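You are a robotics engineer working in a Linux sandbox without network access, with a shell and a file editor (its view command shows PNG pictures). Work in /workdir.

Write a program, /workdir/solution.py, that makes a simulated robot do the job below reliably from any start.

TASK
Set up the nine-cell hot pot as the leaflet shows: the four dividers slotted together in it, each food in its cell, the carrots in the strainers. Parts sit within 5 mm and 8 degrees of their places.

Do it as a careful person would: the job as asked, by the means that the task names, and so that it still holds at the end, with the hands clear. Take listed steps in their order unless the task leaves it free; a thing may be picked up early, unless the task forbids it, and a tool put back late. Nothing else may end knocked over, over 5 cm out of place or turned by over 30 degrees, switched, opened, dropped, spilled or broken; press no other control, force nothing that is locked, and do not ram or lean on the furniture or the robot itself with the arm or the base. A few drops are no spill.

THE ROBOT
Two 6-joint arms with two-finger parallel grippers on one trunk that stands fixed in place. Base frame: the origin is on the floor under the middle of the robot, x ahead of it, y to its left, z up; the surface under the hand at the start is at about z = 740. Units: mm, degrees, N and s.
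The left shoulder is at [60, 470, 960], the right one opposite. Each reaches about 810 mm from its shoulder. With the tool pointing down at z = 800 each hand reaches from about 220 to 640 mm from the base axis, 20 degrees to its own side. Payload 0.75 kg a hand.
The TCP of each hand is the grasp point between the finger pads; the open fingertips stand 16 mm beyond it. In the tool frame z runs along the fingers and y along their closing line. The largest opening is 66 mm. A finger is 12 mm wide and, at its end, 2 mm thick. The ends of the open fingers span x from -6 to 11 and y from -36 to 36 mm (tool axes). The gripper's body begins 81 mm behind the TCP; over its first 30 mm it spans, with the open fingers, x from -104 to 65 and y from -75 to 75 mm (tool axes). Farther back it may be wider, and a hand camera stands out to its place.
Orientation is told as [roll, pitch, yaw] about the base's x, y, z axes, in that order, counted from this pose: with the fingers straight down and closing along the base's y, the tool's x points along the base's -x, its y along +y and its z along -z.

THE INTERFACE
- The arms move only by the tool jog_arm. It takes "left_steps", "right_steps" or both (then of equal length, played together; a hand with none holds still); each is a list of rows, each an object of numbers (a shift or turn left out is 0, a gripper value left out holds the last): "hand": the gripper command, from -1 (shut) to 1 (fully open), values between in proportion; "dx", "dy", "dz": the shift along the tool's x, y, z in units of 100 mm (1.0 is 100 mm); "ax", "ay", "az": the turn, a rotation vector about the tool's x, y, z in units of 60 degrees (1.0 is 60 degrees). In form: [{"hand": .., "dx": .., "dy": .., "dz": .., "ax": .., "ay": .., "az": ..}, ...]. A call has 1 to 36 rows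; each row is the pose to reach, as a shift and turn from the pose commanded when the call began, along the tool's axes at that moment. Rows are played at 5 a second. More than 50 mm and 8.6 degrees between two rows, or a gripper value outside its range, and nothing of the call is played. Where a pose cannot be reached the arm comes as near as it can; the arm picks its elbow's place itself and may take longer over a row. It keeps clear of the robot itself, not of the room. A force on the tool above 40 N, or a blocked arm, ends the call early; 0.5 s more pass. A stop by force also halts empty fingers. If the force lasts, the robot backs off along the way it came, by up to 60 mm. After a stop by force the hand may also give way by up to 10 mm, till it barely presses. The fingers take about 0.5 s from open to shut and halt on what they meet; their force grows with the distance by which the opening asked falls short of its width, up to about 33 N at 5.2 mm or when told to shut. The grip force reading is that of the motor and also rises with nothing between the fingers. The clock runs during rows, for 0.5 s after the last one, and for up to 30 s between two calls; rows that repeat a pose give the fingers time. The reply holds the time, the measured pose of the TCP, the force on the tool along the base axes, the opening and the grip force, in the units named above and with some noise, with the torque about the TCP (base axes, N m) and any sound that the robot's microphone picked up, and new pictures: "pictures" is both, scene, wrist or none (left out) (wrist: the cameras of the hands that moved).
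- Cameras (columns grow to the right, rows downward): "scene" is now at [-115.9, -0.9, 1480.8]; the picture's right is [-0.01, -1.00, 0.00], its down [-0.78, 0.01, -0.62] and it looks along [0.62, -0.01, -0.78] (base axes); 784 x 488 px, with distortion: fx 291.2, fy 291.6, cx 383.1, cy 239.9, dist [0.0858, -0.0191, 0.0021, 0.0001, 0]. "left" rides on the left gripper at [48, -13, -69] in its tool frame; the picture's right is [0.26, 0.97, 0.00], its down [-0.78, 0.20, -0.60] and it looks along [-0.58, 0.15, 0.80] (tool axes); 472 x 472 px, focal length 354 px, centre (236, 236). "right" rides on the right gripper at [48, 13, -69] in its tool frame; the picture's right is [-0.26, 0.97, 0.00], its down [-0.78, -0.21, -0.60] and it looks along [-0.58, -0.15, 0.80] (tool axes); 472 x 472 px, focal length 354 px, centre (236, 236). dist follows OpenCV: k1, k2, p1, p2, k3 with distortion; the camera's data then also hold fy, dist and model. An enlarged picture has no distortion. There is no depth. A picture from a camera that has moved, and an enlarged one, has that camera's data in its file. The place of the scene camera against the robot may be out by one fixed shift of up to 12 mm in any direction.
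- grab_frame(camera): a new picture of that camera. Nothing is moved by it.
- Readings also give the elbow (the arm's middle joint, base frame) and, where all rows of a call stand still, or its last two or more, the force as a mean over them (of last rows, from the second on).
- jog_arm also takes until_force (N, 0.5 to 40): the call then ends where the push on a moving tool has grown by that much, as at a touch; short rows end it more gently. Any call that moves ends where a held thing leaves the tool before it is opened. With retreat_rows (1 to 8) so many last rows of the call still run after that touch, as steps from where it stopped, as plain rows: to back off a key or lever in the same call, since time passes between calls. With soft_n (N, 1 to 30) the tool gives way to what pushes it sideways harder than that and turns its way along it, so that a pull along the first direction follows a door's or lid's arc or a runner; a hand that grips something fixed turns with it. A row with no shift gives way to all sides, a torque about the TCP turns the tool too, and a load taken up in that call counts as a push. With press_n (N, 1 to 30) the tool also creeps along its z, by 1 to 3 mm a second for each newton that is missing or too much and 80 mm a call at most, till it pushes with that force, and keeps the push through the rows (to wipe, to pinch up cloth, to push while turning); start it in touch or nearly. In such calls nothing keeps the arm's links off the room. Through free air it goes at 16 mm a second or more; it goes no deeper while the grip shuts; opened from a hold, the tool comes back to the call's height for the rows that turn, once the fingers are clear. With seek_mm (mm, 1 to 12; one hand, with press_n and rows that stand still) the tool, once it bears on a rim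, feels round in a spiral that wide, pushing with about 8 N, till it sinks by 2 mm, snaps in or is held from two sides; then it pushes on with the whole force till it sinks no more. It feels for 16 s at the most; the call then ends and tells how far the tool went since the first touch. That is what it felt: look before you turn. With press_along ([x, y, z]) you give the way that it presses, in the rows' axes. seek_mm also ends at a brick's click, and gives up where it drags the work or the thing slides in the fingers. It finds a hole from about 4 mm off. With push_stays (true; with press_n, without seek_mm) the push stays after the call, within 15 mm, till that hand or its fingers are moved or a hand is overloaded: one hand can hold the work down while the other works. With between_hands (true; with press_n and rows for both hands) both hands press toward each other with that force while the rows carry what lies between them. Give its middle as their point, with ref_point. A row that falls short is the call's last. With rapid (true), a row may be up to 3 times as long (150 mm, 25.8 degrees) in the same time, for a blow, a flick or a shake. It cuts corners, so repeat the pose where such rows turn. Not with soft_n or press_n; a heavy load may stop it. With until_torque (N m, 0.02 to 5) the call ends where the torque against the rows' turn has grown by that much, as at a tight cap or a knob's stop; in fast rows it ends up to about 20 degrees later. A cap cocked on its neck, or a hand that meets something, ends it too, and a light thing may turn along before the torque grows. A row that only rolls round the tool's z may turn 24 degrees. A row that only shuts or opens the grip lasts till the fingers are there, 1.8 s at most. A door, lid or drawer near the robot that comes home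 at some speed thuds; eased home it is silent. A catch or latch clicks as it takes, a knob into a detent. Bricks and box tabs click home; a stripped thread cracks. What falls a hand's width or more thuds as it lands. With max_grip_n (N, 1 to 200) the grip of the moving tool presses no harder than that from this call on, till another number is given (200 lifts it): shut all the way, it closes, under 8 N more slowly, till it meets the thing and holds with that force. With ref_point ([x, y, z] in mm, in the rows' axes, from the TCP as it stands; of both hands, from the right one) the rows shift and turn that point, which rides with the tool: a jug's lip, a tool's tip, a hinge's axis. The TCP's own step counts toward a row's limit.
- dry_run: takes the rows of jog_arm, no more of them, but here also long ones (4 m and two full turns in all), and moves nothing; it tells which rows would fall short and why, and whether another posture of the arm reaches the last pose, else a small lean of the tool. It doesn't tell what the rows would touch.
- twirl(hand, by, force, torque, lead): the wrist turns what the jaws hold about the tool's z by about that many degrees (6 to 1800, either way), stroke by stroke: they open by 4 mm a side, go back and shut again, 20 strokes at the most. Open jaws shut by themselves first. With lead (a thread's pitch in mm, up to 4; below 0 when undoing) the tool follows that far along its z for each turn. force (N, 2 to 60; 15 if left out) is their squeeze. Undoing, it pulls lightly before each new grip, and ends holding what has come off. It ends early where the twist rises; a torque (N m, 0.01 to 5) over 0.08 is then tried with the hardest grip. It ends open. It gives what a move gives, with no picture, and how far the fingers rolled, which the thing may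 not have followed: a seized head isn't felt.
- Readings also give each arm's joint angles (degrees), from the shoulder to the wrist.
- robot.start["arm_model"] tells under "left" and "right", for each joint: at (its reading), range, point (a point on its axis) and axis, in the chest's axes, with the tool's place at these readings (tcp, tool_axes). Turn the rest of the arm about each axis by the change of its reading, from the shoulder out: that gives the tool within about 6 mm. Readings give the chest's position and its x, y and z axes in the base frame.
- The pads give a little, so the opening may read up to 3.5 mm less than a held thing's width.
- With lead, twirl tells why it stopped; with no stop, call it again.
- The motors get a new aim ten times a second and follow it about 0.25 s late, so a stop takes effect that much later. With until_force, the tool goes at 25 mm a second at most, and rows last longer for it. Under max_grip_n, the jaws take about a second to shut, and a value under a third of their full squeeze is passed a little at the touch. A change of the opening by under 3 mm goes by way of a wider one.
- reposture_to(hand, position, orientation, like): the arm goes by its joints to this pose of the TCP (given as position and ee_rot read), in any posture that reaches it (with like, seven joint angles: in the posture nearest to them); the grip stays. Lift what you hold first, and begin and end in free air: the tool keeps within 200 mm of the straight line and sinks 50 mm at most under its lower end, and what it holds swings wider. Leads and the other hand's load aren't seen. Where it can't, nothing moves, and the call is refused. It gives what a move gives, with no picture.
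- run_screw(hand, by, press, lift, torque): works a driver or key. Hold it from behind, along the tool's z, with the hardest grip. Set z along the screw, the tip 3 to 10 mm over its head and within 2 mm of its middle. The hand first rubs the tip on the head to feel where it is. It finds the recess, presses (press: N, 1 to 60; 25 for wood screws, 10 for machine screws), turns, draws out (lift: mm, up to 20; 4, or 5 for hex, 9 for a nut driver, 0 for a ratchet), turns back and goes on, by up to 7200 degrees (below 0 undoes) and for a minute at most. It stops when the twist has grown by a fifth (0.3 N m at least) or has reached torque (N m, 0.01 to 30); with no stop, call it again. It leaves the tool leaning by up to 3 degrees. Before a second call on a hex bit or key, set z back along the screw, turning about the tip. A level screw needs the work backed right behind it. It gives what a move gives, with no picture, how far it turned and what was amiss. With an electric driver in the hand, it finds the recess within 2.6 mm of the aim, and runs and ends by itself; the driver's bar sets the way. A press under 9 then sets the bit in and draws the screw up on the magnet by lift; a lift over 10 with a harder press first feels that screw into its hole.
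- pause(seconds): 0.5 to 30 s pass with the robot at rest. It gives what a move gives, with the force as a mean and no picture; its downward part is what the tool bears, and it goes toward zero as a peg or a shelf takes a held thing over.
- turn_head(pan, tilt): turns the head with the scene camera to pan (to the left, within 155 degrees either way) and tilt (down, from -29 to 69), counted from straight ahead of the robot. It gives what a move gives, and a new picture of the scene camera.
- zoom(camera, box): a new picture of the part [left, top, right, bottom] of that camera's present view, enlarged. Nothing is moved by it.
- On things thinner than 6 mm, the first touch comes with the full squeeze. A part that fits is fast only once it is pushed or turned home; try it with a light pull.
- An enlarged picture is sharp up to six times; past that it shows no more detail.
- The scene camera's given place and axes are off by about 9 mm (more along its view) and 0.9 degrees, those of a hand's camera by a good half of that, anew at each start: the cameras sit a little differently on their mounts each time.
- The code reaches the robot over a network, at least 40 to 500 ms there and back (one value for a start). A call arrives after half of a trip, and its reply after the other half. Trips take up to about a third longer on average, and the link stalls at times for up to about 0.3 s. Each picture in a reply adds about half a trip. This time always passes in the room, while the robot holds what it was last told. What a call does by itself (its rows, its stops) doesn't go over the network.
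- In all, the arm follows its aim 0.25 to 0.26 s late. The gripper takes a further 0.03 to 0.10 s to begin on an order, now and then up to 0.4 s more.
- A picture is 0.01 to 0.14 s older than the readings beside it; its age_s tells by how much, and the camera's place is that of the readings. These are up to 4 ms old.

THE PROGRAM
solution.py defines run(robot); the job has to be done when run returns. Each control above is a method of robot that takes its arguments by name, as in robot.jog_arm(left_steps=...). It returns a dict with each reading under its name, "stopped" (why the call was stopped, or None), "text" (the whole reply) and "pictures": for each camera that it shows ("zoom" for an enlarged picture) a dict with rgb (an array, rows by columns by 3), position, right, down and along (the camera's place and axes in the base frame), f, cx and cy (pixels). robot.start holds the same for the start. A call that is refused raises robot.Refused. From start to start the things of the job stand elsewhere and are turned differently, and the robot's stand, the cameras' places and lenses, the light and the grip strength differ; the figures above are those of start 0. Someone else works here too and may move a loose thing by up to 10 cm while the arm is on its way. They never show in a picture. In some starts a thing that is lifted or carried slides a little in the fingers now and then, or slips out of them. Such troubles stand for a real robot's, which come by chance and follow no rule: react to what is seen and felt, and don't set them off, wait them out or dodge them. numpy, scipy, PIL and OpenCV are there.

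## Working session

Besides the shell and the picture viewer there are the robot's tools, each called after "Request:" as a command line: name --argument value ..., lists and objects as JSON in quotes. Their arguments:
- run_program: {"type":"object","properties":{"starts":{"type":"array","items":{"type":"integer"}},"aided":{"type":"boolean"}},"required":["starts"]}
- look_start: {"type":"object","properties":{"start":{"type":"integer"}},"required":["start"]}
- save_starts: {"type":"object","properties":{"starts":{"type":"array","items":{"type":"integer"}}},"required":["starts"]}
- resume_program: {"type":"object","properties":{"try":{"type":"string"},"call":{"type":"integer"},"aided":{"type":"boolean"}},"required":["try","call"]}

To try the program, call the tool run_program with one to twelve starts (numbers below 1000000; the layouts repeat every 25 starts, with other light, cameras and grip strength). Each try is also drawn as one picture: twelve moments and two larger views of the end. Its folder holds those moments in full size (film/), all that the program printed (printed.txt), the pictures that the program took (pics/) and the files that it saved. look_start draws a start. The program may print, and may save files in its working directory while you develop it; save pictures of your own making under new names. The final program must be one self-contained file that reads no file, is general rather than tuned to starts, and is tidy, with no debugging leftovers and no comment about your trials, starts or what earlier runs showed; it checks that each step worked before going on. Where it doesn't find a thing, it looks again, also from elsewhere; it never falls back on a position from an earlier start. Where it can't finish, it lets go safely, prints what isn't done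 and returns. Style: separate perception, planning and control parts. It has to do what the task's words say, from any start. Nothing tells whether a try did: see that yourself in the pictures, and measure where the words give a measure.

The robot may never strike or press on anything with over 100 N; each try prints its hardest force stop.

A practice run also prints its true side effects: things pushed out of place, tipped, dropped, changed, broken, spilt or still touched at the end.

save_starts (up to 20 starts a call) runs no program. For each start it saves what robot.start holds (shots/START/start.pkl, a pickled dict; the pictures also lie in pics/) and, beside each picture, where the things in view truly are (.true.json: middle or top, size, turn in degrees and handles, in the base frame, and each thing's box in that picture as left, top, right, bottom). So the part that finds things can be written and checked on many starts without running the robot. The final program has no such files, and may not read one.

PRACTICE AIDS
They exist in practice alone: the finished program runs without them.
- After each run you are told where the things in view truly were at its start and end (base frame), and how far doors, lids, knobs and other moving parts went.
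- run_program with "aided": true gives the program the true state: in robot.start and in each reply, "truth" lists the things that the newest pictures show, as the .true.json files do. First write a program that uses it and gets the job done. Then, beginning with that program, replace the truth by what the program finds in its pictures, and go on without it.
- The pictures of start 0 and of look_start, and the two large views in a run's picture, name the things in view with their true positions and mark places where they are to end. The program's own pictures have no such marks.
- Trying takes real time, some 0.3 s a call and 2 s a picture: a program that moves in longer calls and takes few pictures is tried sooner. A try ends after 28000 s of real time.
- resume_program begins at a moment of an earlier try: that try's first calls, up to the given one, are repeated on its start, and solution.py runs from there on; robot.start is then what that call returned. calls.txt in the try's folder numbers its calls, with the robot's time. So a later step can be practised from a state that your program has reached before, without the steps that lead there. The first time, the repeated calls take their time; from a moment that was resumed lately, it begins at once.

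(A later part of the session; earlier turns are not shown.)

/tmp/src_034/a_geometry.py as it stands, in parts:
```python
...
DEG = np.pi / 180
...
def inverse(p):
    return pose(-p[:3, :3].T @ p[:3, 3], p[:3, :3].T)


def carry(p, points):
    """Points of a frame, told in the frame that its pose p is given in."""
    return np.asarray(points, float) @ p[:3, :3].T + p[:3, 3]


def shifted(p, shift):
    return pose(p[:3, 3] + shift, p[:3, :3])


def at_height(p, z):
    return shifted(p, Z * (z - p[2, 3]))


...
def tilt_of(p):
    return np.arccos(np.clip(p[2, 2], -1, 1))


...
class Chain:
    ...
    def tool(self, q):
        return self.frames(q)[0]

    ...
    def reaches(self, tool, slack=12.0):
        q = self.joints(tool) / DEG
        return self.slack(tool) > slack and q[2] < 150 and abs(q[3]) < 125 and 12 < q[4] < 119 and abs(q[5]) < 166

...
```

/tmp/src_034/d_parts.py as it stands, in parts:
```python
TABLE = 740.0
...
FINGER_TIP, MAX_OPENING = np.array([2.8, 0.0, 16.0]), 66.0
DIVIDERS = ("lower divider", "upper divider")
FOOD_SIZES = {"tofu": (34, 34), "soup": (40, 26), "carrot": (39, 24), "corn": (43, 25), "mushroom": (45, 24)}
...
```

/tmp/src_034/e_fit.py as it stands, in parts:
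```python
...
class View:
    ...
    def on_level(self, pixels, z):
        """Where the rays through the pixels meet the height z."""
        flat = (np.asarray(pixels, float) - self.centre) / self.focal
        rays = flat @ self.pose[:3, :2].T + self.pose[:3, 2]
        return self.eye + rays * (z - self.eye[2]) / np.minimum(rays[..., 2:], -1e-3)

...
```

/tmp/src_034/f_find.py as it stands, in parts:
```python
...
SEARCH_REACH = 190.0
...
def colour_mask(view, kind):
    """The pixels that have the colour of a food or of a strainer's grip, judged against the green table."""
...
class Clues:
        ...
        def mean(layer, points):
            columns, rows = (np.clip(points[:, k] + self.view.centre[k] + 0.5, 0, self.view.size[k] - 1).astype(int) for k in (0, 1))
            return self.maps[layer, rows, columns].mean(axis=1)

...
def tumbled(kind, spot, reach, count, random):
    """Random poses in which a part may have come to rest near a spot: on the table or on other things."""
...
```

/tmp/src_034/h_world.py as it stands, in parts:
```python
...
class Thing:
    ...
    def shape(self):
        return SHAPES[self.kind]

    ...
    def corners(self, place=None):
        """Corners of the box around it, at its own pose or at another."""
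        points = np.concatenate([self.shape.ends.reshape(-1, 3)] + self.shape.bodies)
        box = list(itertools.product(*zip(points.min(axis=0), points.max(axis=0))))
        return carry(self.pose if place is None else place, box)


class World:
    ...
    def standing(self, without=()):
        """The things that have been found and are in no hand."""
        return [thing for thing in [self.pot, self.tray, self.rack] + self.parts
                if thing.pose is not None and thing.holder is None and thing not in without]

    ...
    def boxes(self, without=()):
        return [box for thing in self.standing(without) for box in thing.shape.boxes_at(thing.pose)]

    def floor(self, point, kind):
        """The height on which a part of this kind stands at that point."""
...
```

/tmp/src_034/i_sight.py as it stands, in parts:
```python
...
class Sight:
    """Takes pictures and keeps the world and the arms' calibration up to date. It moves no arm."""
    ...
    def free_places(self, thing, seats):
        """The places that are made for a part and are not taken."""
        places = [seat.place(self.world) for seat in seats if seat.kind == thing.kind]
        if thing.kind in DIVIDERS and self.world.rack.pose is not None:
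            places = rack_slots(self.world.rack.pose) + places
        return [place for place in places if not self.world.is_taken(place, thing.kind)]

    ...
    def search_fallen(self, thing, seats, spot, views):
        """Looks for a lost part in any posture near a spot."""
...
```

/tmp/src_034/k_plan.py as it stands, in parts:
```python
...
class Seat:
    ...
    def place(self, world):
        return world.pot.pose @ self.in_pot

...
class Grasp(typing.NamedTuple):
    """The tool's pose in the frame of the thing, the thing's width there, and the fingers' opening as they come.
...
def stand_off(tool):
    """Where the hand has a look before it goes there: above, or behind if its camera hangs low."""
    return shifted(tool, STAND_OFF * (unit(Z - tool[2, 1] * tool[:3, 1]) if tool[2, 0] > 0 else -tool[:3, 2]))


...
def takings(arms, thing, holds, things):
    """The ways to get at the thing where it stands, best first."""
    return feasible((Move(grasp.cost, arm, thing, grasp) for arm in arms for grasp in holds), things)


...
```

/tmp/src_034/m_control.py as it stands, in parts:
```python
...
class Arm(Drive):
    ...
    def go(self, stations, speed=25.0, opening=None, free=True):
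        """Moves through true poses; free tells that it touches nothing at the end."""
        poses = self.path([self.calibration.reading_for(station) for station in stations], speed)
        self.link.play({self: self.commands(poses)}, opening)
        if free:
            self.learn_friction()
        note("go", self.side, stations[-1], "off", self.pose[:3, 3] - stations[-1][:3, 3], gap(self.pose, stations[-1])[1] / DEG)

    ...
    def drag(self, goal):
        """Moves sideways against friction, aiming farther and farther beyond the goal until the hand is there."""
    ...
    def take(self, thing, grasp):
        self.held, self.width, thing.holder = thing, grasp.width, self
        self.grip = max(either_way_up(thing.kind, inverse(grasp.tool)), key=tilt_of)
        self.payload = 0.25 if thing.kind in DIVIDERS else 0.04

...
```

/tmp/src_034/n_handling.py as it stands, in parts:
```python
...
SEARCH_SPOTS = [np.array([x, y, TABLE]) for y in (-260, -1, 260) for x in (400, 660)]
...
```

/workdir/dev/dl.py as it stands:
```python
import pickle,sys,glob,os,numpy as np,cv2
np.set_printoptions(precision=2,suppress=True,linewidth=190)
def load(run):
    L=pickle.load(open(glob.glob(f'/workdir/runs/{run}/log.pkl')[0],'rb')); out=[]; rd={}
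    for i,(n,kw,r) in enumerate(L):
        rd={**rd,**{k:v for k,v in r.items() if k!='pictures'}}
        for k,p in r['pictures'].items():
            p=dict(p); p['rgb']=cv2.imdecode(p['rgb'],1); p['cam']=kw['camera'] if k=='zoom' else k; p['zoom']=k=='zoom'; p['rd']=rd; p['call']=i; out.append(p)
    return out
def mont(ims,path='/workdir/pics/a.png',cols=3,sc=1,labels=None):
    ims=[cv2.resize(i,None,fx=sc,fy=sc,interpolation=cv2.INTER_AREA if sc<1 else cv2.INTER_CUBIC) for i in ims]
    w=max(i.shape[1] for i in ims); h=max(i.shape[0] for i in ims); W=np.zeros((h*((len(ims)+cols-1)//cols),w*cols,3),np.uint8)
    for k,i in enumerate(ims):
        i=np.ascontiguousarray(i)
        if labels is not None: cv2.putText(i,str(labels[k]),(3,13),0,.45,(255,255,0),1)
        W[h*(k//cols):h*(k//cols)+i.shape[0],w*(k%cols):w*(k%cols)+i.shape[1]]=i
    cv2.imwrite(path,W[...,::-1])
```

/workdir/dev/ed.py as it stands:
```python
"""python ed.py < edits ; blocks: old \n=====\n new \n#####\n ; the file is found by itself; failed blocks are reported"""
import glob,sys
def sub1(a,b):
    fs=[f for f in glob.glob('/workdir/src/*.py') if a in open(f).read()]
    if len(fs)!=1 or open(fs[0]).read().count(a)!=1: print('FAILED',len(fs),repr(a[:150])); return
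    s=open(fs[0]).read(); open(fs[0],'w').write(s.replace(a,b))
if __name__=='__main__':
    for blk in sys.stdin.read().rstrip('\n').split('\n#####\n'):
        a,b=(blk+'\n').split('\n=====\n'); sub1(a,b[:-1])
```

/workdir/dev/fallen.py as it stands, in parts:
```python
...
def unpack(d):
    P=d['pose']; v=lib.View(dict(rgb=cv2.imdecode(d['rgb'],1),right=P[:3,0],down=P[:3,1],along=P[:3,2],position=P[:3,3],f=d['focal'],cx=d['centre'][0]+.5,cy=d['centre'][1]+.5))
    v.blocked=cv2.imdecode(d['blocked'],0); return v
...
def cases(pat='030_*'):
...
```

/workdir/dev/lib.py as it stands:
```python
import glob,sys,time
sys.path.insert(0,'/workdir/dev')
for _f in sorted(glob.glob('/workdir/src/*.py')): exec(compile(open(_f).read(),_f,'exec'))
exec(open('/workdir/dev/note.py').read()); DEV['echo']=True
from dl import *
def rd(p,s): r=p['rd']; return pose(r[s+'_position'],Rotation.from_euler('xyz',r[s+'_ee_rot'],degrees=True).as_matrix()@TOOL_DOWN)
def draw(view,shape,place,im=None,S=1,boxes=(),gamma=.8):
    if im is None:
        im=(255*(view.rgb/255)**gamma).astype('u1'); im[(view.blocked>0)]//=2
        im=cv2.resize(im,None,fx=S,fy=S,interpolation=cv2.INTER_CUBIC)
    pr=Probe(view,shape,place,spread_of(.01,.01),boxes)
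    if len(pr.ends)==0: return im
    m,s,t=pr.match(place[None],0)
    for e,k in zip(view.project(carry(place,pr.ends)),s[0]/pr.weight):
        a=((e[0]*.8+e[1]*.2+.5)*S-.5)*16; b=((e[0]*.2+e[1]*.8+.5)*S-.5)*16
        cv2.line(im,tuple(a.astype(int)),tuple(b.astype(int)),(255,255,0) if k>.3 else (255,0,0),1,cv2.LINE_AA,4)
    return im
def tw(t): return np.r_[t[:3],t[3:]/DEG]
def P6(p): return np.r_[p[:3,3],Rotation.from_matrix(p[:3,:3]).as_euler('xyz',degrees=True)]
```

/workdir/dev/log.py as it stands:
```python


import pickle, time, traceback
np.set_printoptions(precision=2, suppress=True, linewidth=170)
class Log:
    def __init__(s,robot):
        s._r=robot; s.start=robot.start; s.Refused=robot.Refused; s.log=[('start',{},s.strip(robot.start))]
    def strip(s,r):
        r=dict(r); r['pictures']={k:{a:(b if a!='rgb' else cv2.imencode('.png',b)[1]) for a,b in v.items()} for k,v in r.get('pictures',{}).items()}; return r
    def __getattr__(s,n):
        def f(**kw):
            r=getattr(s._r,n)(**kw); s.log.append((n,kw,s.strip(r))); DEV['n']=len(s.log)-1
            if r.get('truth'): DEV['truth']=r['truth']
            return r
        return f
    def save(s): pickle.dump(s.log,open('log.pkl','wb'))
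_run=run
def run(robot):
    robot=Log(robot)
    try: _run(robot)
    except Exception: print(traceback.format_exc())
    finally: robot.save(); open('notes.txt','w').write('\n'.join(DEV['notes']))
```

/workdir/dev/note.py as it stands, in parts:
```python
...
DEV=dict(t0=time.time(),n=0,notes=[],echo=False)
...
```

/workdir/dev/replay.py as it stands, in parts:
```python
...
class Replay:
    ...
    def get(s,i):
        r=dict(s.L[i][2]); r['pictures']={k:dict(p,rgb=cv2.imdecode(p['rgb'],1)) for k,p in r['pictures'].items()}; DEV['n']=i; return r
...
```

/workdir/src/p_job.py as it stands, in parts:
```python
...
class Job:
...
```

```bash
cd /workdir/dev; python ed.py <<'E'
def can_work_at(arm, tool, slack=3):
=====
def can_work_at(arm, tool, slack=LEAST_SLACK):
#####
arm.reaches(stand_off(tool), 3)
=====
arm.reaches(stand_off(tool), LEAST_SLACK)
#####
FINGER_GAP, RELEASE_GAP, NUDGE_OPENING, STAND_OFF = 8.0, 1.5, 8.0, 45.0
=====
FINGER_GAP, RELEASE_GAP, NUDGE_OPENING, STAND_OFF = 8.0, 1.5, 8.0, 45.0
LEAST_SLACK, SPARE_SLACK = 3.0, 8.0  # a goal is chosen with reach to spare, as the part may shift in the fingers
#####
world.standing([occupant]), 8)
=====
world.standing([occupant]), SPARE_SLACK)
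#####
arm.width, arm.width, 0)], goals, world.standing(), 0)
=====
arm.width, arm.width, 0)], goals, world.standing(), slack)
#####
def best_goal(world, arm, places):
=====
def best_goal(world, arm, places, slack=SPARE_SLACK):
#####
            goal = best_goal(self.world, arm, [goal])
=====
            goal = best_goal(self.world, arm, [goal], LEAST_SLACK)
#####
    """The ways to set the thing down at one of the goals with one of the grasps and reach to spare, best first."""
=====
    """The ways to set the thing down at one of the goals with one of the grasps, best first."""
#####
def coloured_share(view, kind, place, boxes):
=====
def coloured_share(view, kind, place, boxes, if_unseen=0.0):
#####
colour_mask(view, kind)).mean() if len(pixels) else 0.0
=====
colour_mask(view, kind)).mean() if len(pixels) else if_unseen
#####
        share = coloured_share(view, thing.kind, fit.pose, self.world.boxes([thing])) if thing.shape.bodies else 1
=====
        share = coloured_share(view, thing.kind, fit.pose, self.world.boxes([thing]), 1) if thing.shape.bodies else 1
#####
        for move in takings(arms, thing, [Grasp(top @ touch.tool, 0, NUDGE_OPENING, touch.cost) for touch in touches], things):
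=====
        touches = [Grasp(top @ touch.tool, 0, NUDGE_OPENING, touch.cost, 14 if thing.kind in DIVIDERS else 3) for touch in touches]
        for move in takings(arms, thing, touches, things):
#####
        arm.go([shifted(start, -Z * NUDGE_DEPTH)], 4, free=False)
        end = at_height(goal @ inverse(thing.pose) @ arm.pose, start[2, 3] - NUDGE_DEPTH)
        arm.drag(end)
=====
        arm.go([shifted(start, -Z * touch.press)], 4, free=False)
        arm.drag(at_height(goal @ inverse(thing.pose) @ arm.pose, start[2, 3] - touch.press))
#####
NUDGE_DEPTH = 3.0

=====

#####
        """Draws a food a few millimetres, with the fingertips pressed lightly on its top."""
=====
        """Draws a part a short way, with the fingertips pressed lightly on its top."""
#####
    With press, the hand aims that much farther before it shuts, to get its fingertips down on the floor.
=====
    With press, the hand aims that much farther, to bear with its fingertips on the thing or on the floor beside it.
E
grep -n "NUDGE_DEPTH" ../src/*; sed -n 5,12p ../src/n_handling.py; grep -E "TROUBLE|move resc|found|handover|offered" ../runs/034_start5/notes.txt | cut -c1-170 | sed -n 2,60p
```

```text
# ======================================================================================

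FULL_GRIP = 200
GRIP_FORCES = {"tofu": 8, "soup": 15, "carrot": 15, "corn": 15, "mushroom": 12}
SEARCH_SPOTS = [np.array([x, y, TABLE]) for y in (-260, -1, 260) for x in (400, 660)]
OVERRUN = 70.0  # about how far a hand travels on after it has lost its part


154 55/330 TROUBLE the move was stopped: dev slip 12
170 66/361 found upper divider Fit(q0.73 s194 n0.8 w0.62) [459.7 156.4 741.2] 89.93
170 67/362 move rescue upper divider left 16.06 upper divider [459.7 156.4 741.2 -89.9 -0.2 170.6] [-25.8 -17.3 0.0 -90.0 0.0 -9.8] 54.00 None
176 71/378 handover upper divider 9.07 [18.5 0.0 25.4 0.0 -10.0 180.0] [447.1 21.8 965.4 -42.0 11.9 -165.8]
177 71/383 TROUBLE the move was stopped: stopped in row 12 (left hand): the held thing left the tool; the commanded pose is now the measured one
193 81/415 found upper divider Fit(q0.74 s177 n0.6 w0.67) [531.9 136.5 741.1] 90.11
193 81/416 move rescue upper divider left 9.07 upper divider [531.9 136.5 741.1 -89.9 0.1 1.3] [-2.8 -18.0 0.0 -90.0 0.0 0.1] 54.00 None
199 86/434 handover upper divider 11.20 [52.8 0.0 25.2 0.0 -5.0 180.0] [484.6 21.0 982.4 -43.5 21.6 -176.3]
203 86/447 offered upper divider Fit(q0.83 s42 n0.7 w0.79) [0.3 0.7 -1.8 0.2 -0.1 0.4]
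205 87/451 offered upper divider Fit(q0.83 s38 n0.2 w0.78) [0.2 -0.6 -0.3 0.1 -0.0 -0.1]
256 96/554 TROUBLE the move was stopped: dev slip 14
271 108/587 found strainer Fit(q0.65 s88 n0.9 w0.60) [676.4 -142.7 767.1] 90.35
271 108/587 move rescue strainer right 8.00 strainer [630.0 -162.7 769.4 -89.5 -45.3 115.1] [-5.9 -5.9 18.4 0.0 59.7 45.0] 58.00 None
273 108/595 TROUBLE the strainer is not where it was
278 110/603 move rescue strainer right 8.00 strainer [630.1 -162.7 769.4 -89.5 -45.3 115.1] [-5.9 -5.9 18.4 0.0 59.7 45.0] 58.00 None
280 110/606 TROUBLE the strainer is not where it was
397 219/959 TROUBLE the strainer is not where it was
413 255/1027 found strainer Fit(q0.69 s114 n1.0 w0.59) [676.0 -142.3 767.0] 90.26
413 255/1027 move rescue strainer right 8.00 strainer [629.8 -162.8 769.2 -89.6 -45.1 115.8] [-5.9 -5.9 18.4 -0.0 59.7 45.0] 58.00 None
418 257/1041 handover strainer 7.95 [28.5 -3.3 92.7 0.0 5.0 -90.0] [398.6 -90.9 967.0 -17.5 64.4 56.1]
422 257/1049 offered strainer Fit(q0.78 s40 n0.7 w0.67) [-3.1 0.3 0.2 -0.6 -0.7 -0.5]
424 257/1052 offered strainer Fit(q0.77 s39 n0.1 w0.69) [0.0 0.1 -0.2 -0.1 -0.1 0.2]
468 265/1116 TROUBLE the move was stopped: dev slip 12
482 276/1144 found tofu Fit(q0.81 s45 n0.7 w0.70) [489.0 -92.1 756.9] 0.00
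533 285/1215 TROUBLE the move was stopped: dev slip 10
547 299/1243 found corn Fit(q0.66 s42 n1.9 w0.54) [374.1 -153.6 758.1] 16.00
547 302/1246 move rescue corn right 9.08 corn [377.6 -153.4 746.0 12.9 -9.5 -51.5] [10.5 -2.8 28.3 0.0 26.1 -15.0] 43 None
558 304/1265 TROUBLE the corn does not show in the fingers
593 311/1310 TROUBLE the move was stopped: dev slip 12
607 325/1340 found soup Fit(q0.61 s27 n0.7 w0.43) [418.5 -117.0 762.9] 88.36
607 325/1340 move rescue soup right 0.79 soup [419.2 -104.1 762.5 -88.4 1.0 176.9] [-1.4 -9.3 13.0 -90.0 0.0 9.0] 26 None
611 326/1348 TROUBLE the soup is not in the fingers
616 327/1354 move rescue soup right 0.24 soup [419.4 -104.8 762.5 -88.4 1.0 177.3] [-3.0 -9.0 13.0 -90.0 0.0 -1.0] 26 None
621 331/1368 handover soup 11.21 [-0.0 -2.8 24.0 0.0 0.0 -90.0] [436.9 -19.0 966.7 44.6 28.3 179.2]
625 332/1378 offered soup Fit(q0.62 s20 n0.6 w0.18) [1.1 -0.4 0.7 -0.5 1.1 0.6]
627 332/1380 offered soup Fit(q0.61 s20 n0.6 w0.21) [-0.3 0.4 0.3 -0.8 -0.1 0.3]
```

```bash
cd /workdir/dev; python ed.py <<'E'
abs(take.grasp.tool[0, 3]) > 30
=====
abs(carry(take.grasp.tool, FINGER_TIP)[0]) > 10
E
awk '$1>=280 && $1<=413' ../runs/034_start5/notes.txt | grep -E "fallen|move|missing" | cut -c1-200; sed -n 97,190p ../src/f_find.py
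```

```text
286 112/616 missing ['strainer']
294 123/641 fallen strainer Fit(q0.40 s74 n1.2 w0.26) Fit(q0.40 s70 n1.5 w0.29) Fit(q0.40 s68 n1.7 w0.28) Fit(q0.42 s67 n3.9 w0.29) [769.3 -79.0 798.3 81.1 -10.2 109.2]
302 133/669 fallen strainer Fit(q0.29 s51 n1.8 w0.20) Fit(q0.26 s42 n2.0 w0.15) Fit(q0.25 s40 n2.5 w0.11) Fit(q0.24 s28 n2.4 w0.15) [425.3 -147.7 755.4 -80.9 36.4 178.2]
310 143/692 fallen strainer Fit(q0.43 s62 n2.5 w0.32) Fit(q0.41 s60 n2.2 w0.27) Fit(q0.39 s62 n1.0 w0.23) Fit(q0.37 s64 n0.7 w0.25) [739.0 -39.0 769.8 -87.2 41.4 -174.6]
318 153/715 fallen strainer Fit(q0.52 s41 n0.6 w0.38) Fit(q0.51 s38 n1.7 w0.38) Fit(q0.51 s35 n2.2 w0.37) Fit(q0.49 s35 n1.2 w0.33) [613.7 124.9 823.7 -72.7 39.7 176.1]
326 162/740 fallen strainer Fit(q0.50 s78 n1.1 w0.47) Fit(q0.51 s79 n2.3 w0.44) Fit(q0.46 s79 n1.8 w0.38) Fit(q0.47 s68 n0.8 w0.34) [736.4 149.6 796.9 80.8 68.4 152.5]
334 172/768 fallen strainer Fit(q0.26 s45 n1.8 w0.14) Fit(q0.26 s44 n1.4 w0.14) Fit(q0.25 s44 n1.2 w0.08) Fit(q0.25 s39 n1.2 w0.16) [498.6 275.1 761.3 -56.3 71.9 -76.7]
342 182/790 fallen strainer Fit(q0.46 s83 n1.6 w0.41) Fit(q0.48 s80 n1.0 w0.36) Fit(q0.47 s83 n2.4 w0.39) Fit(q0.46 s80 n2.1 w0.36) [735.3 252.4 789.1 87.0 -50.2 -22.1]
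348 189/807 missing ['strainer']
356 206/841 fallen strainer Fit(q0.45 s83 n2.8 w0.36) Fit(q0.45 s70 n3.0 w0.28) Fit(q0.42 s70 n2.4 w0.27) Fit(q0.39 s70 n0.9 w0.26) [767.4 -75.4 826.5 39.2 13.4 97.8]
364 213/874 move the strainer at cell (+0, +1) right 18.85 strainer [717.7 -186.7 740.0 0.0 0.0 -90.0] [28.5 -1.7 93.4 0.0 -40.0 90.0] 12 [275.0 200.0 740.0 0.0 0.0 -30.0]
378 215/918 move the strainer at cell (+0, +1) left 0.75 strainer [275.9 199.8 740.0 0.0 0.0 -30.0] [28.5 -2.8 93.0 0.0 0.0 -90.0] 12 [336.0 63.9 744.0 0.0 -0.0 87.8]
394 218/953 move the strainer at cell (+0, -1) right 17.96 strainer [716.2 -188.0 740.0 0.0 0.0 -104.2] [28.5 -2.3 93.2 0.0 -45.0 90.0] 12 [330.1 -88.0 744.0 0.0 0.0 -92.2]
404 225/974 missing ['strainer']
405 232/988 missing ['strainer']
413 255/1027 fallen strainer Fit(q0.69 s114 n1.0 w0.59) Fit(q0.39 s71 n2.0 w0.28) Fit(q0.39 s66 n1.8 w0.23) Fit(q0.37 s62 n1.1 w0.20) [629.8 -162.8 769.2 -89.6 -45.1 115.8]
413 255/1027 move rescue strainer right 8.00 strainer [629.8 -162.8 769.2 -89.6 -45.1 115.8] [-5.9 -5.9 18.4 -0.0 59.7 45.0] 58.00 None

# ======================================================================================
# Perception: first guesses for a part that has fallen and may lie any way up
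# ======================================================================================


class Clues:
    """What one view tells of a lost part: edges that no known thing explains, and the part's colour."""

    WAYS = 8

    def __init__(self, view, kind, things, spot):
        self.view = view
        self.scale = view.focal / np.linalg.norm(spot - view.eye)
        known = shape_of(things, np.eye(4))
        ends = known.seen_from(view.eye)[0]
        ends = ends[~hidden(ends.mean(axis=1), view.eye, known.boxes) & (view.depth(ends).min(axis=1) > 20)]
        fresh = cv2.polylines(1 - view.blocked, list(view.project(ends).round().astype(np.int32)), False, 0, 3)
        slopes = np.stack(np.gradient(view.channels, axis=(1, 0)), axis=-1)
        self.edges = [edges_across(slopes, (k / self.WAYS + 0.5) * np.pi) * fresh for k in range(self.WAYS)]
        self.colour = np.zeros(fresh.shape) if kind in DIVIDERS else colour_mask(view, kind)
        for thing in things:
            if thing.kind == kind and thing.shape.bodies:
                cv2.fillConvexPoly(self.colour, view.outline(carry(thing.pose, thing.shape.bodies[-1])), 0)
        self.maps = None

    def widen(self, tolerance):
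        """Lets the clues count within so many mm; edges count less where there are many."""
        size = (int(2 * tolerance * self.scale) | 1,) * 2
        wide = [cv2.blur(cv2.dilate(edge, np.ones(size)), size) for edge in self.edges]
        self.maps = np.array([edge - cv2.blur(edge, (5 * size[0],) * 2) / 2 for edge in wide] + [cv2.blur(self.colour, size)])
        self.maps[:, (0, -1)] = self.maps[:, :, (0, -1)] = 0

    def rate(self, places, ends, body):
        """How well each of many poses puts these edge pieces on edges, and these points on the colour."""
        seen = (inverse(self.view.pose) @ places)[:, :3].astype(np.float32)
        local = seen[:, :, :3] @ np.r_[ends[:, 0], ends[:, 1], body].T.astype(np.float32) + seen[:, :, 3:]
        flat = local[:, :2] * (self.view.focal / np.maximum(local[:, 2:], 20))
        start, end, inner = np.split(flat, (len(ends), 2 * len(ends)), axis=2)
        way = np.round(np.arctan2(*(end - start).swapaxes(0, 1)[::-1]) * (self.WAYS / np.pi)).astype(int) % self.WAYS

        def mean(layer, points):
            columns, rows = (np.clip(points[:, k] + self.view.centre[k] + 0.5, 0, self.view.size[k] - 1).astype(int) for k in (0, 1))
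            return self.maps[layer, rows, columns].mean(axis=1)

        return mean(way, (start + end) / 2) + 0.5 * mean(self.WAYS, inner)


def tumbled(kind, spot, reach, count, random):
    """Random poses in which a part may have come to rest near a spot: on the table or on other things."""
    def mostly(usual, other):
        return np.where(random.random(count) < 0.6, random.choice(usual, count), other)

    yaw, tilt, spin = random.uniform(-180, 180, (3, count))
    spin = mostly([0], spin / 9) if kind in DIVIDERS else spin
    rotations = Rotation.from_euler("ZYX" if kind in DIVIDERS else "ZXZ", degrees=True, angles=np.c_[
        (yaw, spin, mostly([-90, 90], tilt)) if kind in DIVIDERS else (yaw, mostly([0, 90, 90, 170], tilt), spin)]).as_matrix()
    places = np.tile(np.eye(4), (count, 1, 1))
    places[:, :3, :3] = rotations
    places[:, :2, 3] = spot[:2] + random.uniform(-reach, reach, (count, 2))
    places[:, 2, 3] = TABLE + mostly([0, 0, 3, POT_RIM * (kind in DIVIDERS)], random.uniform(0, POT_RIM, count))
    places[:, 2, 3] -= (rotations[:, 2] @ part_points(kind)[::7].T).min(axis=1)
    return places


def fallen_guesses(kind, clues, spot, count):
    """The likeliest poses of a fallen part: many random ones are rated, and the best are shaken to better ones."""
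    shape, random = SHAPES[kind], np.random.default_rng(0)
    body = shape.bodies[-1] if shape.bodies else part_points(kind)
    middle, weight = body.mean(axis=0), shape.weight * np.linalg.norm(np.ptp(shape.ends, axis=1), axis=1) ** 0.5
    levers = np.linalg.norm(np.cross(np.eye(3)[:, None], part_points(kind) - middle), axis=2).max(axis=1)

    def rated(places, pieces):
        ends = random.choice(shape.ends, pieces, p=weight / weight.sum())
        inner = middle + 0.85 * (random.choice(body, pieces // 2) - middle)
        return sum(clue.rate(places, ends, inner) for clue in clues)

    places = tumbled(kind, spot, SEARCH_REACH, 150000, random)[:, None]
    for tolerance, kept, pieces in ((6, 2000, 20), (5, 1000, 30), (4, 500, 40), (3, 300, 50), (2.5, 200, 60), (2, 150, 80), (1.5, 100, 100)):
        for clue in clues:
            clue.widen(tolerance)
        scores = rated(places.reshape(-1, 4, 4), pieces).reshape(places.shape[:2])
        order = np.argsort(-scores.max(axis=1))[:kept]
        best = places[order, scores.argmax(axis=1)[order]]
        twists = tolerance * random.normal(size=(kept, 30, 6)) * np.linspace(0, 1.5, 30)[:, None] / np.r_[1, 1, 1, levers / 1.5]
        places = best[:, None] @ pose(middle) @ steps_of(twists.reshape(-1, 6)).reshape(kept, -1, 4, 4) @ pose(-middle)
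    guesses = []
    for place in best:
        if all(np.abs(carry(place - other, body)).max() > 12 for other in guesses):
            guesses.append(place)
    return guesses[:count]
```

```bash
cd /workdir/dev; cat fallen.py | cut -c1-220; cat replay.py | head -30 | cut -c1-220; grep -n -A62 "^class View" ../src/e_fit.py; grep -n -A22 "^def colour_mask" ../src/f_find.py
```

```text
"""cases of fallen parts from run 030"""
from replay import *
import lib
NAME={v:k for k,v in KIND.items()}|dict.fromkeys(DIVIDERS,'slotted divider')
def unpack(d):
    P=d['pose']; v=lib.View(dict(rgb=cv2.imdecode(d['rgb'],1),right=P[:3,0],down=P[:3,1],along=P[:3,2],position=P[:3,3],f=d['focal'],cx=d['centre'][0]+.5,cy=d['centre'][1]+.5))
    v.blocked=cv2.imdecode(d['blocked'],0); return v
def mid(kind,p): return lib.Thing(kind).corners(p).mean(0)
def cases(pat='030_*'):
    out=[]
    for f in sorted(glob.glob(f'../runs/{pat}/cases.pkl')):
        for c in pickle.load(open(f,'rb')):
            c['name']=f.split('/')[2][9:]+'/%d'%c['call']; W=lib.World([k for k,p in c['world'][3:]]+[c['kind']])
            for t,(k,p) in zip([W.pot,W.tray,W.rack]+W.parts,c['world']): t.pose=p
            T=[t for t in c['truth'] if t['name']==NAME[c['kind']] and all(np.linalg.norm(mid(k,p)-t['centre'])>19 or 8<t['tilt']<172 for k,p in c['world'] if NAME.get(k)==t['name'])]
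            pot=next(t for t in c['truth'] if 'pot' in t['name']); c['off']=np.r_[W.pot.position[:2]-pot['centre'][:2],0]
            c['true']=min(T,key=lambda t:np.linalg.norm(t['centre']-c['spot']),default=None); c['W']=W; c['thing']=W.parts[-1]; out.append(c)
    return out
if __name__=='__main__':
    for i,c in enumerate(cases()):
        t=c['true']; print(i,c['name'],c['kind'],c['spot'].round(),''.join('FT'[o] for o in c['ok']),t and (t['centre'],t['yaw'],t['tilt']),c['lost'][1:] and c['lost'])
"""replay.py RUN [first last]: replays a try's log; draws the fits made at these calls."""
from hv import *
class End(Exception): pass
class Replay:
    Refused=KeyError
    def __init__(s,run):
        s.L=pickle.load(open(f'/workdir/runs/{run}/log.pkl','rb')); s.i=0; s.start=s.get(0); s.last=s.start
    def get(s,i):
        r=dict(s.L[i][2]); r['pictures']={k:dict(p,rgb=cv2.imdecode(p['rgb'],1)) for k,p in r['pictures'].items()}; DEV['n']=i; return r
    def __getattr__(s,n):
        def f(**kw):
            if s.i+1>=len(s.L): raise End
            if n=='jog_arm' and s.L[s.i+1][0]!=n: print('   (extra jog)'); return s.last
            acc={}
            while True:
                s.i+=1
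                if s.i>=len(s.L) or s.i>DEV.get('last',1e9): raise End
                r=s.get(s.i); acc.update(r)
                if s.L[s.i][0]=='jog_arm': s.last=r
                if s.L[s.i][0]==n: return acc
                print('   (skipped',s.i,s.L[s.i][0],')')
        return f
if __name__=='__main__':
    run=sys.argv[1]; want=list(map(int,sys.argv[2:])); ims=[]; lab=[]; _fs=fit_shape; import lib
    def fs(views,shape,guess,spread,boxes=(),effort=1):
        f=_fs(views,shape,guess,spread,boxes,effort)
        if DEV['n'] in want and len(views)==1:
            for v in views: ims.append(draw(v,shape,f.pose,boxes=boxes,S=1.5,gamma=.7)); lab.append('%d %s'%(DEV['n'],lib._fmt(f)))
        return f
    lib.fit_shape=fs; DEV['last']=max(want or [1e9]); DEV['echo']=not want
23:class View:
24-    """A picture, the pose of its camera (right, down, along) and the pixels that the robot hides."""
25-
26-    CHANNELS = np.array([[0.33, 0.34, 0.33], [1.0, -1.0, 0.0], [0.0, 1.0, -1.0]], np.float32)
27-
28-    def __init__(self, picture):
29-        self.rgb = np.ascontiguousarray(picture["rgb"], np.uint8)
30-        self.channels = cv2.GaussianBlur(self.rgb.astype(np.float32) @ self.CHANNELS.T, (0, 0), 0.6)
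31-        axes = np.stack([picture["right"], picture["down"], picture["along"]], axis=1)
32-        self.told = pose(picture["position"], Rotation.from_matrix(axes).as_matrix())
33-        self.pose, self.reading = self.told, None
34-        self.focal, self.centre = picture["f"], np.array([picture["cx"], picture["cy"]]) - 0.5
35-        self.size = np.array(self.rgb.shape[1::-1])
36-        self.blocked = np.zeros(self.rgb.shape[:2], np.uint8)
37-
38-    @property
39-    def eye(self):
40-        return self.pose[:3, 3]
41-
42-    def depth(self, points):
43-        return (points - self.eye) @ self.pose[:3, 2]
44-
45-    def project(self, points):
46-        local = (points - self.eye) @ self.pose[:3, :3]
47-        return self.centre + self.focal * local[..., :2] / np.maximum(local[..., 2:], 3.0)
48-
49-    def on_level(self, pixels, z):
50-        """Where the rays through the pixels meet the height z."""
51-        flat = (np.asarray(pixels, float) - self.centre) / self.focal
52-        rays = flat @ self.pose[:3, :2].T + self.pose[:3, 2]
53-        return self.eye + rays * (z - self.eye[2]) / np.minimum(rays[..., 2:], -1e-3)
54-
55-    def outline(self, points):
56-        return cv2.convexHull(np.clip(np.round(self.project(points)), -9000, 9000).astype(np.int32))
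57-
58-    def block(self, points, margin):
59-        hull = self.outline(points)
60-        cv2.fillConvexPoly(self.blocked, hull, 1)
61-        cv2.polylines(self.blocked, [hull], True, 1, max(1, int(2 * margin)))
62-
63-    def shows(self, pixels):
64-        inside = np.all((pixels > 2) & (pixels < self.size - 3), axis=-1)
65-        index = np.clip(np.round(pixels), 0, self.size - 1).astype(int)
66-        return inside & (self.blocked[index[..., 1], index[..., 0]] == 0)
67-
68-    def sample(self, pixels, image=None):
69-        """The channels (or another image of this view) at pixels of any array shape."""
70-        image = self.channels if image is None else image
71-        grid = np.asarray(pixels, np.float32).reshape(len(pixels), -1, 2)
72-        values = cv2.remap(image, grid, None, cv2.INTER_LINEAR, borderMode=cv2.BORDER_REPLICATE)
73-        return values.reshape(pixels.shape[:-1] + image.shape[2:])
74-
75-
76-class Probe:
77-    """The picture's edges found across each visible piece of a shape at a guessed pose."""
78-
79-    CANDIDATES = 10
80-    HALF_CONTRAST = 2.5
81-    STEP = 0.5
82-
83-    def __init__(self, view, shape, place, spread, boxes):
84-        self.view = view
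85-        ends, weight = shape.seen_from(carry(inverse(place), view.eye))
19:def colour_mask(view, kind):
20-    """The pixels that have the colour of a food or of a strainer's grip, judged against the green table."""
21-    rgb = cv2.GaussianBlur(view.rgb.astype(np.float32), (0, 0), 1.0) + 1
22-    red, green, blue = np.moveaxis(rgb, 2, 0)
23-    table = (red < 0.72 * green) & (blue < 1.04 * green) & (blue > 0.78 * green)
24-    if table.mean() > 0.05:
25-        red, green, blue = np.moveaxis(rgb * (80, 145, 134) / np.median(rgb[table], axis=0), 2, 0)
26-    red, blue = red / green, blue / green
27-    mask = {"strainer": (blue > 1.6) & (red < 0.6) & (blue * green > 115),
28-            "carrot": (red > 1.2) & (blue < 0.96),
29-            "soup": (red > 1.15) & (blue > 0.96) & (red + blue > 2.45),
30-            "corn": (red > 0.8) & (red < 1.2) & (blue < 0.8),
31-            "tofu": (red > 0.7) & (red < 1.1) & (blue > 0.82) & (blue < 1.08) & (green > 125),
32-            "mushroom": (red > 0.76) & (red < 1.3) & (blue > 0.9) & (blue < 1.4) & (green < 115)}[kind]
33-    if kind == "mushroom":
34-        mask |= starred(green, view.focal / (view.eye[2] - TABLE))
35-    return (mask & (view.blocked == 0)).astype(np.float32)
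36-
37-
38-def edges_across(slopes, angle):
39-    """How clearly each pixel lies on an edge whose normal has this angle, from 0 to 1."""
40-    across, along = (np.linalg.norm(slopes @ axis, axis=2) for axis in turn(Z * angle)[:2, :2].T.astype(np.float32))
41-    edge = np.maximum(across - 2 * along, 0)
```

```bash
cd /workdir/dev; export OMP_NUM_THREADS=1 OPENBLAS_NUM_THREADS=1; python ed.py <<'E'
    def rate(self, places, ends, body):
=====
    def attract(self, places, point, random):
        """Shifts each of these poses sideways, so that this point of the part falls on some pixel of its colour."""
        pixels = np.argwhere(self.colour)[:, ::-1]
        pixels = pixels[np.linalg.norm(self.view.on_level(pixels, TABLE + 30) - self.spot, axis=1) < 1.4 * SEARCH_REACH]
        if len(pixels):
            points = places[:, :3, :3] @ point + places[:, :3, 3]
            places[:, :3, 3] += self.view.on_level(random.choice(pixels, len(places)), points[:, 2:]) - points

    def rate(self, places, ends, body):
#####
        self.view = view
        self.scale = view.focal / np.linalg.norm(spot - view.eye)
=====
        self.view, self.spot = view, spot
        self.scale = view.focal / np.linalg.norm(spot - view.eye)
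#####
    places = tumbled(kind, spot, SEARCH_REACH, 150000, random)[:, None]
=====
    places = tumbled(kind, spot, SEARCH_REACH, 150000, random)[:, None]
    for clue, share in zip(clues, np.array_split(places[:, 0], len(clues) + 2)):
        clue.attract(share, middle, random)
#####
        self.last_seen, self.has_fallen = self.middle, fallen or self.is_tipped
=====
        self.last_seen, self.has_fallen = self.pose, fallen or self.is_tipped
#####
        for spot in [part.last_seen for part in parts if part.last_seen is not None] + SEARCH_SPOTS:
=====
        for spot in [part.corners(part.last_seen).mean(axis=0) for part in parts if part.last_seen is not None] + SEARCH_SPOTS:
#####
        guesses += [place for place in self.free_places(thing, seats) if np.linalg.norm(place[:2, 3] - spot[:2]) < SEARCH_REACH]
=====
        guesses += [place for place in self.free_places(thing, seats) + [thing.last_seen]
                    if place is not None and np.linalg.norm(place[:2, 3] - spot[:2]) < SEARCH_REACH]
E
grep -n last_seen ../src/*.py | cut -c1-80
sed -i "s#^import glob,sys,time#import glob,sys,time,os#; s#glob.glob('/workdir/src/\*.py')#glob.glob(os.environ.get('SRC','/workdir/src')+'/*.py')#" lib.py
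cat > dumpf.py <<'E'
"""SRC=.. dumpf.py RUN last: replays, and saves the cases of search_fallen"""
from replay import *
import lib
DEV['echo']=False; DEV['last']=int(sys.argv[2]); R=Replay(sys.argv[1]); out=[]; _sf=lib.Sight.search_fallen
pack=lambda v:dict(rgb=cv2.imencode('.png',v.rgb)[1],blocked=cv2.imencode('.png',v.blocked)[1],pose=v.pose,focal=v.focal,centre=v.centre)
def sf(s,thing,seats,spot,views):
    out.append(dict(call=DEV['n'],kind=thing.kind,spot=spot,world=[(t.kind,t.pose) for t in s.world.standing()],views=[pack(v) for v in views],truth=[t for i in range(DEV['n']-14,DEV['n']+1) for t in R.L[i][2].get('truth') or []],ok=[],lost=[]))
    _sf(s,thing,seats,spot,views)
lib.Sight.search_fallen=sf
try: lib.run(R)
except (End,Trouble,TypeError) as e: print('end',DEV['n'])
pickle.dump(out,open(f'../runs/{sys.argv[1]}/cases.pkl','wb')); print([(c['call'],c['kind']) for c in out])
E
grep -n "stopped" log.py | head; (SRC=/tmp/src_034 timeout 550 python dumpf.py 034_start5 360 | tail -3)
```

```text
../src/h_world.py:27:        self.kind, self.pose, self.holder, self.last_seen =
../src/h_world.py:47:        self.last_seen, self.has_fallen = self.pose, fallen
../src/i_sight.py:312:        guesses += [place for place in self.free_places(th
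../src/n_handling.py:61:        for spot in [part.corners(part.last_seen).mean(a
   (skipped 156 reposture_to )
   (skipped 157 jog_arm )
Looking again, as the upper divider is not in the fingers.Traceback (most recent call last):
  File "/workdir/dev/dumpf.py", line 10, in <module>
    try: lib.run(R)
         ~~~~~~~^^^
  File "/tmp/src_034/p_job.py", line 181, in run
    job.work()
    ~~~~~~~~^^
  File "/tmp/src_034/p_job.py", line 152, in work
    if self.step():
       ~~~~~~~~~^^
  File "/tmp/src_034/p_job.py", line 132, in step
    self.hands.search(fallen, SEATS)
    ~~~~~~~~~~~~~~~~~^^^^^^^^^^^^^^^
  File "/tmp/src_034/n_handling.py", line 65, in search
    views = self.look_around(arm, spot, (-70, 0, 70), 930)
  File "/tmp/src_034/n_handling.py", line 57, in look_around
    views.append(self.sight.hand_view(arm))
                 ~~~~~~~~~~~~~~~~~~~~^^^^^
  File "/tmp/src_034/i_sight.py", line 78, in hand_view
    view = self.picture(arm)
  File "/tmp/src_034/i_sight.py", line 69, in picture
    return View(self.link.call("grab_frame", camera=arm.side)["pictures"][arm.side])
                ~~~~~~~~~~~~~~~~~~~~~~~~~~~~~~~~~~~~~~~~~~~~~~~~~~~~~~~~~^^^^^^^^^^
KeyError: 'right'
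```

```bash
cd /workdir/dev; export OMP_NUM_THREADS=1 OPENBLAS_NUM_THREADS=1; python - <<'E'
s=open('replay.py').read()
s=s.replace("DEV['n']=i; return r","DEV['n']=i\n        for k,v in s.L[i][1].items():\n            if 'steps' in k and 'hand' not in v[0] and 'hand' in v[-1]: r['stopped']='dev slip'\n        return r")
open('replay.py','w').write(s)
E
(SRC=/tmp/src_034 timeout 550 python dumpf.py 034_start5 360 2>&1| tail -2) & (SRC=/tmp/src_034 timeout 550 python dumpf.py 034_start2 700 2>&1| tail -2); wait
```

```text
end 360
[(170, 'upper divider'), (193, 'upper divider'), (271, 'strainer'), (294, 'strainer'), (302, 'strainer'), (310, 'strainer'), (318, 'strainer'), (326, 'strainer'), (334, 'strainer'), (342, 'strainer'), (356, 'strainer')]
end 700
[(87, 'lower divider'), (149, 'upper divider'), (176, 'upper divider'), (200, 'upper divider'), (224, 'upper divider'), (259, 'upper divider'), (360, 'strainer'), (425, 'tofu'), (520, 'corn'), (612, 'mushroom'), (644, 'mushroom'), (663, 'mushroom'), (681, 'mushroom')]
```

```bash
cd /workdir/dev; export OMP_NUM_THREADS=1 OPENBLAS_NUM_THREADS=1; cat > tfall.py <<'E'
"""tfall.py PATTERN kinds...: search_fallen on saved cases"""
from fallen import *
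import multiprocessing as mp
cv2.setNumThreads(1); DEV['echo']=False
C=[c for c in cases(sys.argv[1]) if any(a in c['kind'] or a=='food' and c['kind'] in FOOD_SIZES for a in sys.argv[2:]) and c['true'] and np.linalg.norm((c['true']['centre']-c['spot'])[:2])<200]
class R: start=pickle.load(open('../shots/0/start.pkl','rb'))
def one(i):
    c=C[i]; J=lib.Job(R); W=J.sight.world=c['W']; th=c['thing']; t=c['true']; s='%s %s '%(c['name'],c['kind'].split()[-1])
    V=[unpack(d) for d in c['views']]; J.sight.search_fallen(th,lib.SEATS,c['spot'],V)
    if th.pose is None: return s+'NOT FOUND'
    e=th.middle-c['off']-t['centre']
    return s+'%s%s %.0f/%d'%('ok' if np.linalg.norm(e)<8 else 'BAD%s'%e.round(),'',tilt_of(th.pose)/DEG,t['tilt'])
with mp.Pool(2) as p: print('; '.join(p.map(one,range(len(C)),1)))
E
time python tfall.py '03[04]_*' strainer food
```

```text
12/104 mushroom ok 22/24; 12/154 strainer ok 86/85; 13/141 tofu ok 2/0; 13/176 corn ok 41/40; 13/197 strainer BAD[ 8.  2. -1.] 91/90; 13/213 mushroom BAD[7. 5. 0.] 0/0; 14/114 corn ok 17/16; 14/134 corn ok 89/90; 14/169 strainer ok 46/46; 15/155 soup ok 90/90; 15/175 corn ok 89/90; 15/198 mushroom ok 153/150; 15/218 strainer ok 97/97; 16/168 mushroom ok 28/28; 17/111 corn ok 88/90; 17/177 mushroom ok 170/170; 18/147 corn NOT FOUND; 18/168 corn ok 30/30; 18/188 strainer ok 16/16; 18/210 mushroom ok 170/170; 19/131 carrot ok 17/18; 19/180 strainer ok 80/79; 20/108 corn ok 49/49; 20/129 soup ok 89/90; 20/149 carrot ok 89/90; 20/169 strainer ok 69/69; 20/191 mushroom ok 161/159; 21/130 soup ok 2/0; 21/166 strainer ok 89/90; 21/187 mushroom ok 173/170; 23/100 soup ok 90/90; 23/120 corn ok 34/33; 23/155 strainer ok 91/90; 23/176 mushroom ok 153/150; 2/360 strainer ok 131/130; 2/425 tofu BAD[244.  17.   3.] 36/90; 2/520 corn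 ok 0/9; 2/612 mushroom ok 0/0; 2/644 mushroom ok 0/0; 2/663 mushroom ok 0/0; 2/681 mushroom ok 0/0; 5/271 strainer ok 90/90; 5/294 strainer ok 90/90; 5/310 strainer ok 90/90; 5/326 strainer ok 90/90; 5/356 strainer ok 90/90
real	3m38.768s
user	6m52.211s
sys	0m17.380s
```

```bash
cd /workdir/dev; export OMP_NUM_THREADS=1 OPENBLAS_NUM_THREADS=1; awk '$1>=404 && $1<=460' ../runs/034_start2/notes.txt | grep -E "fallen|move|found|TROUBLE" | cut -c1-200;  awk '$1>=590 && $1<=720' ../runs/034_start2/notes.txt | grep -E "move|found|TROUBLE|grip" | cut -c1-200; cat > /tmp/t.py <<'E'
from fallen import *
class R: start=pickle.load(open('../shots/0/start.pkl','rb'))
c=next(c for c in cases('034_*') if c['name']=='2/425'); print(c['true'],c['spot'])
J=lib.Job(R); W=J.sight.world=c['W']; th=c['thing']; V=[unpack(d) for d in c['views']]; J.sight.search_fallen(th,lib.SEATS,c['spot'],V)
E
PYTHONPATH=. python /tmp/t.py | cut -c1-250
```

```text
404 162/854 move the tofu at cell (+1, +0) right 10.41 tofu [531.5 -186.9 743.5 0.0 0.0 -2.5] [0.0 2.8 32.0 0.0 0.0 90.0] 34 [408.8 -5.9 744.0 0.0 0.0 0.1]
411 163/876 TROUBLE the move was stopped: dev slip 11
425 175/918 fallen tofu Fit(q0.82 s32 n0.9 w0.60) Fit(q0.82 s32 n1.3 w0.60) Fit(q0.82 s32 n1.2 w0.60) Fit(q0.82 s32 n1.9 w0.59) [476.0 -51.5 739.8 0.5 -0.4 79.7]
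425 175/918 found tofu Fit(q0.82 s32 n0.9 w0.60) [476.0 -51.5 756.9] 0.00
425 176/919 move the tofu at cell (+1, +0) right 11.14 tofu [602.1 -258.4 743.5 0.0 0.0 5.6] [1.7 0.0 32.2 0.0 -5.0 0.0] 34 [408.8 -5.9 744.0 0.0 0.0 0.1]
442 184/962 move the tofu at cell (-1, +0) right 1.04 tofu [476.0 -51.5 740.0 0.0 0.0 79.7] [-0.0 -0.0 50.0 0.0 -10.0 15.0] 0 [492.0 -51.5 740.0 0.0 0.0 79.7]
452 191/989 move the tofu at cell (-1, +0) right 0.77 tofu [482.8 -51.0 740.0 0.0 0.0 79.8] [-0.0 0.0 50.0 0.0 -10.0 -60.0] 0 [490.8 -50.9 740.0 0.0 0.0 79.8]
592 238/1212 move the mushroom at cell (-1, +1) right 31.82 mushroom [460.2 -257.8 743.5 0.0 0.0 -6.1] [2.0 2.0 21.0 0.0 0.0 45.0] 45 [256.6 69.8 744.0 0.0 0.0 0.1]
596 238/1217 grip mushroom 42.90 9.90
597 238/1219 grip mushroom 42.90 9.50
598 239/1221 TROUBLE the move was stopped: dev slip 14
612 252/1248 found mushroom Fit(q0.79 s49 n1.3 w0.70) [402.4 -146.4 752.5] 0.00
612 253/1250 move the mushroom at cell (-1, +1) right 35.85 mushroom [602.0 -329.6 743.5 0.0 0.0 7.8] [2.0 2.0 21.0 0.0 0.0 45.0] 45 [255.6 69.1 744.0 0.0 0.0 0.1]
616 254/1258 grip mushroom 43.40 9.60
617 254/1259 grip mushroom 43.40 10.10
619 254/1264 grip mushroom 43.40 10.20
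626 264/1281 move the mushroom at cell (+1, -1) right 6.15 mushroom [402.4 -146.4 740.0 0.0 0.0 154.6] [-2.4 -1.4 27.0 0.0 0.0 -150.0] 45 None
630 264/1288 grip mushroom 46.00 9.40
631 264/1291 grip mushroom 29.70 1.90
631 264/1291 TROUBLE the mushroom is not in the fingers
644 278/1320 found mushroom Fit(q0.81 s52 n1.2 w0.68) [399.4 -153.9 752.5] 0.00
644 288/1331 move the mushroom at cell (+1, -1) right 6.15 mushroom [399.4 -153.9 740.0 0.0 0.0 94.0] [0.0 -2.8 27.0 0.0 0.0 -90.0] 45 None
648 289/1343 grip mushroom 46.10 9.20
649 289/1345 grip mushroom 28.10 2.50
649 289/1345 TROUBLE the mushroom is not in the fingers
663 302/1374 found mushroom Fit(q0.80 s52 n1.2 w0.67) [397.8 -156.8 752.5] 0.00
663 311/1384 move the mushroom at cell (+1, -1) right 6.16 mushroom [397.8 -156.8 740.0 0.0 0.0 92.7] [0.0 -2.8 27.0 0.0 0.0 -90.0] 45 None
667 311/1395 grip mushroom 45.70 9.50
668 311/1398 grip mushroom 27.20 1.60
668 311/1398 TROUBLE the mushroom is not in the fingers
681 324/1426 found mushroom Fit(q0.80 s52 n0.9 w0.66) [395.5 -164.0 752.5] 0.00
690 326/1440 grip pot 2.70 32.90
690 326/1440 grip pot 2.80 33.40
713 331/1473 move the mushroom at cell (+1, -1) right 28.41 mushroom [395.7 -164.0 740.0 0.0 0.0 -26.6] [2.0 2.0 21.0 0.0 0.0 45.0] 45 [404.8 -37.1 744.0 -0.0 0.0 -0.7]
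718 332/1481 grip mushroom 42.80 9.10
719 332/1482 grip mushroom 42.80 9.00Traceback (most recent call last):
  File "/tmp/t.py", line 1, in <module>
    from fallen import *
  File "/workdir/dev/fallen.py", line 2, in <module>
    from replay import *
  File "/workdir/dev/replay.py", line 2, in <module>
    from hv import *
  File "/workdir/dev/hv.py", line 1, in <module>
    from gen import *
  File "/workdir/dev/gen.py", line 2, in <module>
    from lib import *
  File "/workdir/dev/lib.py", line 3, in <module>
    for _f in sorted(glob.glob(os.environ.get('SRC','/workdir/src')+'/*.py')): exec(compile(open(_f).read(),_f,'exec'))
                                                                               ~~~~^^^^^^^^^^^^^^^^^^^^^^^^^^^^^^^^^^^^
  File "/workdir/src/a_geometry.py", line 13, in <module>
    import cv2
ModuleNotFoundError: No module named 'cv2'
```

```bash
cd /workdir/dev; export OMP_NUM_THREADS=1 OPENBLAS_NUM_THREADS=1; python ed.py <<'E'
    middle = Z * (8 if kind == "mushroom" else height / 2)
    return [(middle, axis, size, (7, 3, -3, -8, -13), 0)
=====
    middle, depths = (Z * 8, (7, 3, 1)) if kind == "mushroom" else (Z * height / 2, (7, 3, -3, -8, -13))
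    return [(middle, axis, size, depths if size == width else (7, 3, -3, -8, -13), 0)
E
grep -n -A3 "middle, depths" ../src/k_plan.py; grep -n "^FOOD_SIZES" ../src/*.py; cp /tmp/t.py t_.py; python t_.py | cut -c1-250
```

```text
439:    middle, depths = (Z * 8, (7, 3, 1)) if kind == "mushroom" else (Z * height / 2, (7, 3, -3, -8, -13))
440-    return [(middle, axis, size, depths if size == width else (7, 3, -3, -8, -13), 0)
441-            for axis, size in [(Z, height)] + [(axis, width) for axis in diameters[::1 if kind in ROUND_FOODS else 6]]]
442-
../src/d_parts.py:14:FOOD_SIZES = {"tofu": (34, 34), "soup": (40, 26), "carrot": (39, 24), "corn": (43, 25), "mushroom": (45, 24)}
{'name': 'tofu cube', 'centre': [476.0, -44.0, 757.0], 'size': [34.0, 34.0, 34.0], 'yaw': -101.0, 'tilt': 90, 'foot_top_z': [740.0, 774.0]} [459.5  -81.34 809.17]
0 11/11 fallen tofu Fit(q0.59 s19 n1.6 w0.26) Fit(q0.58 s18 n1.7 w0.33) Fit(q0.56 s18 n1.9 w0.28) Fit(q0.61 s18 n2.5 w0.24) [733.8 -39.0 743.4 -10.6 -56.8 -6.1]
0 11/11 found tofu Fit(q0.60 s17 n2.6 w0.33) [719.3 -35.5 760.5] 35.66
```

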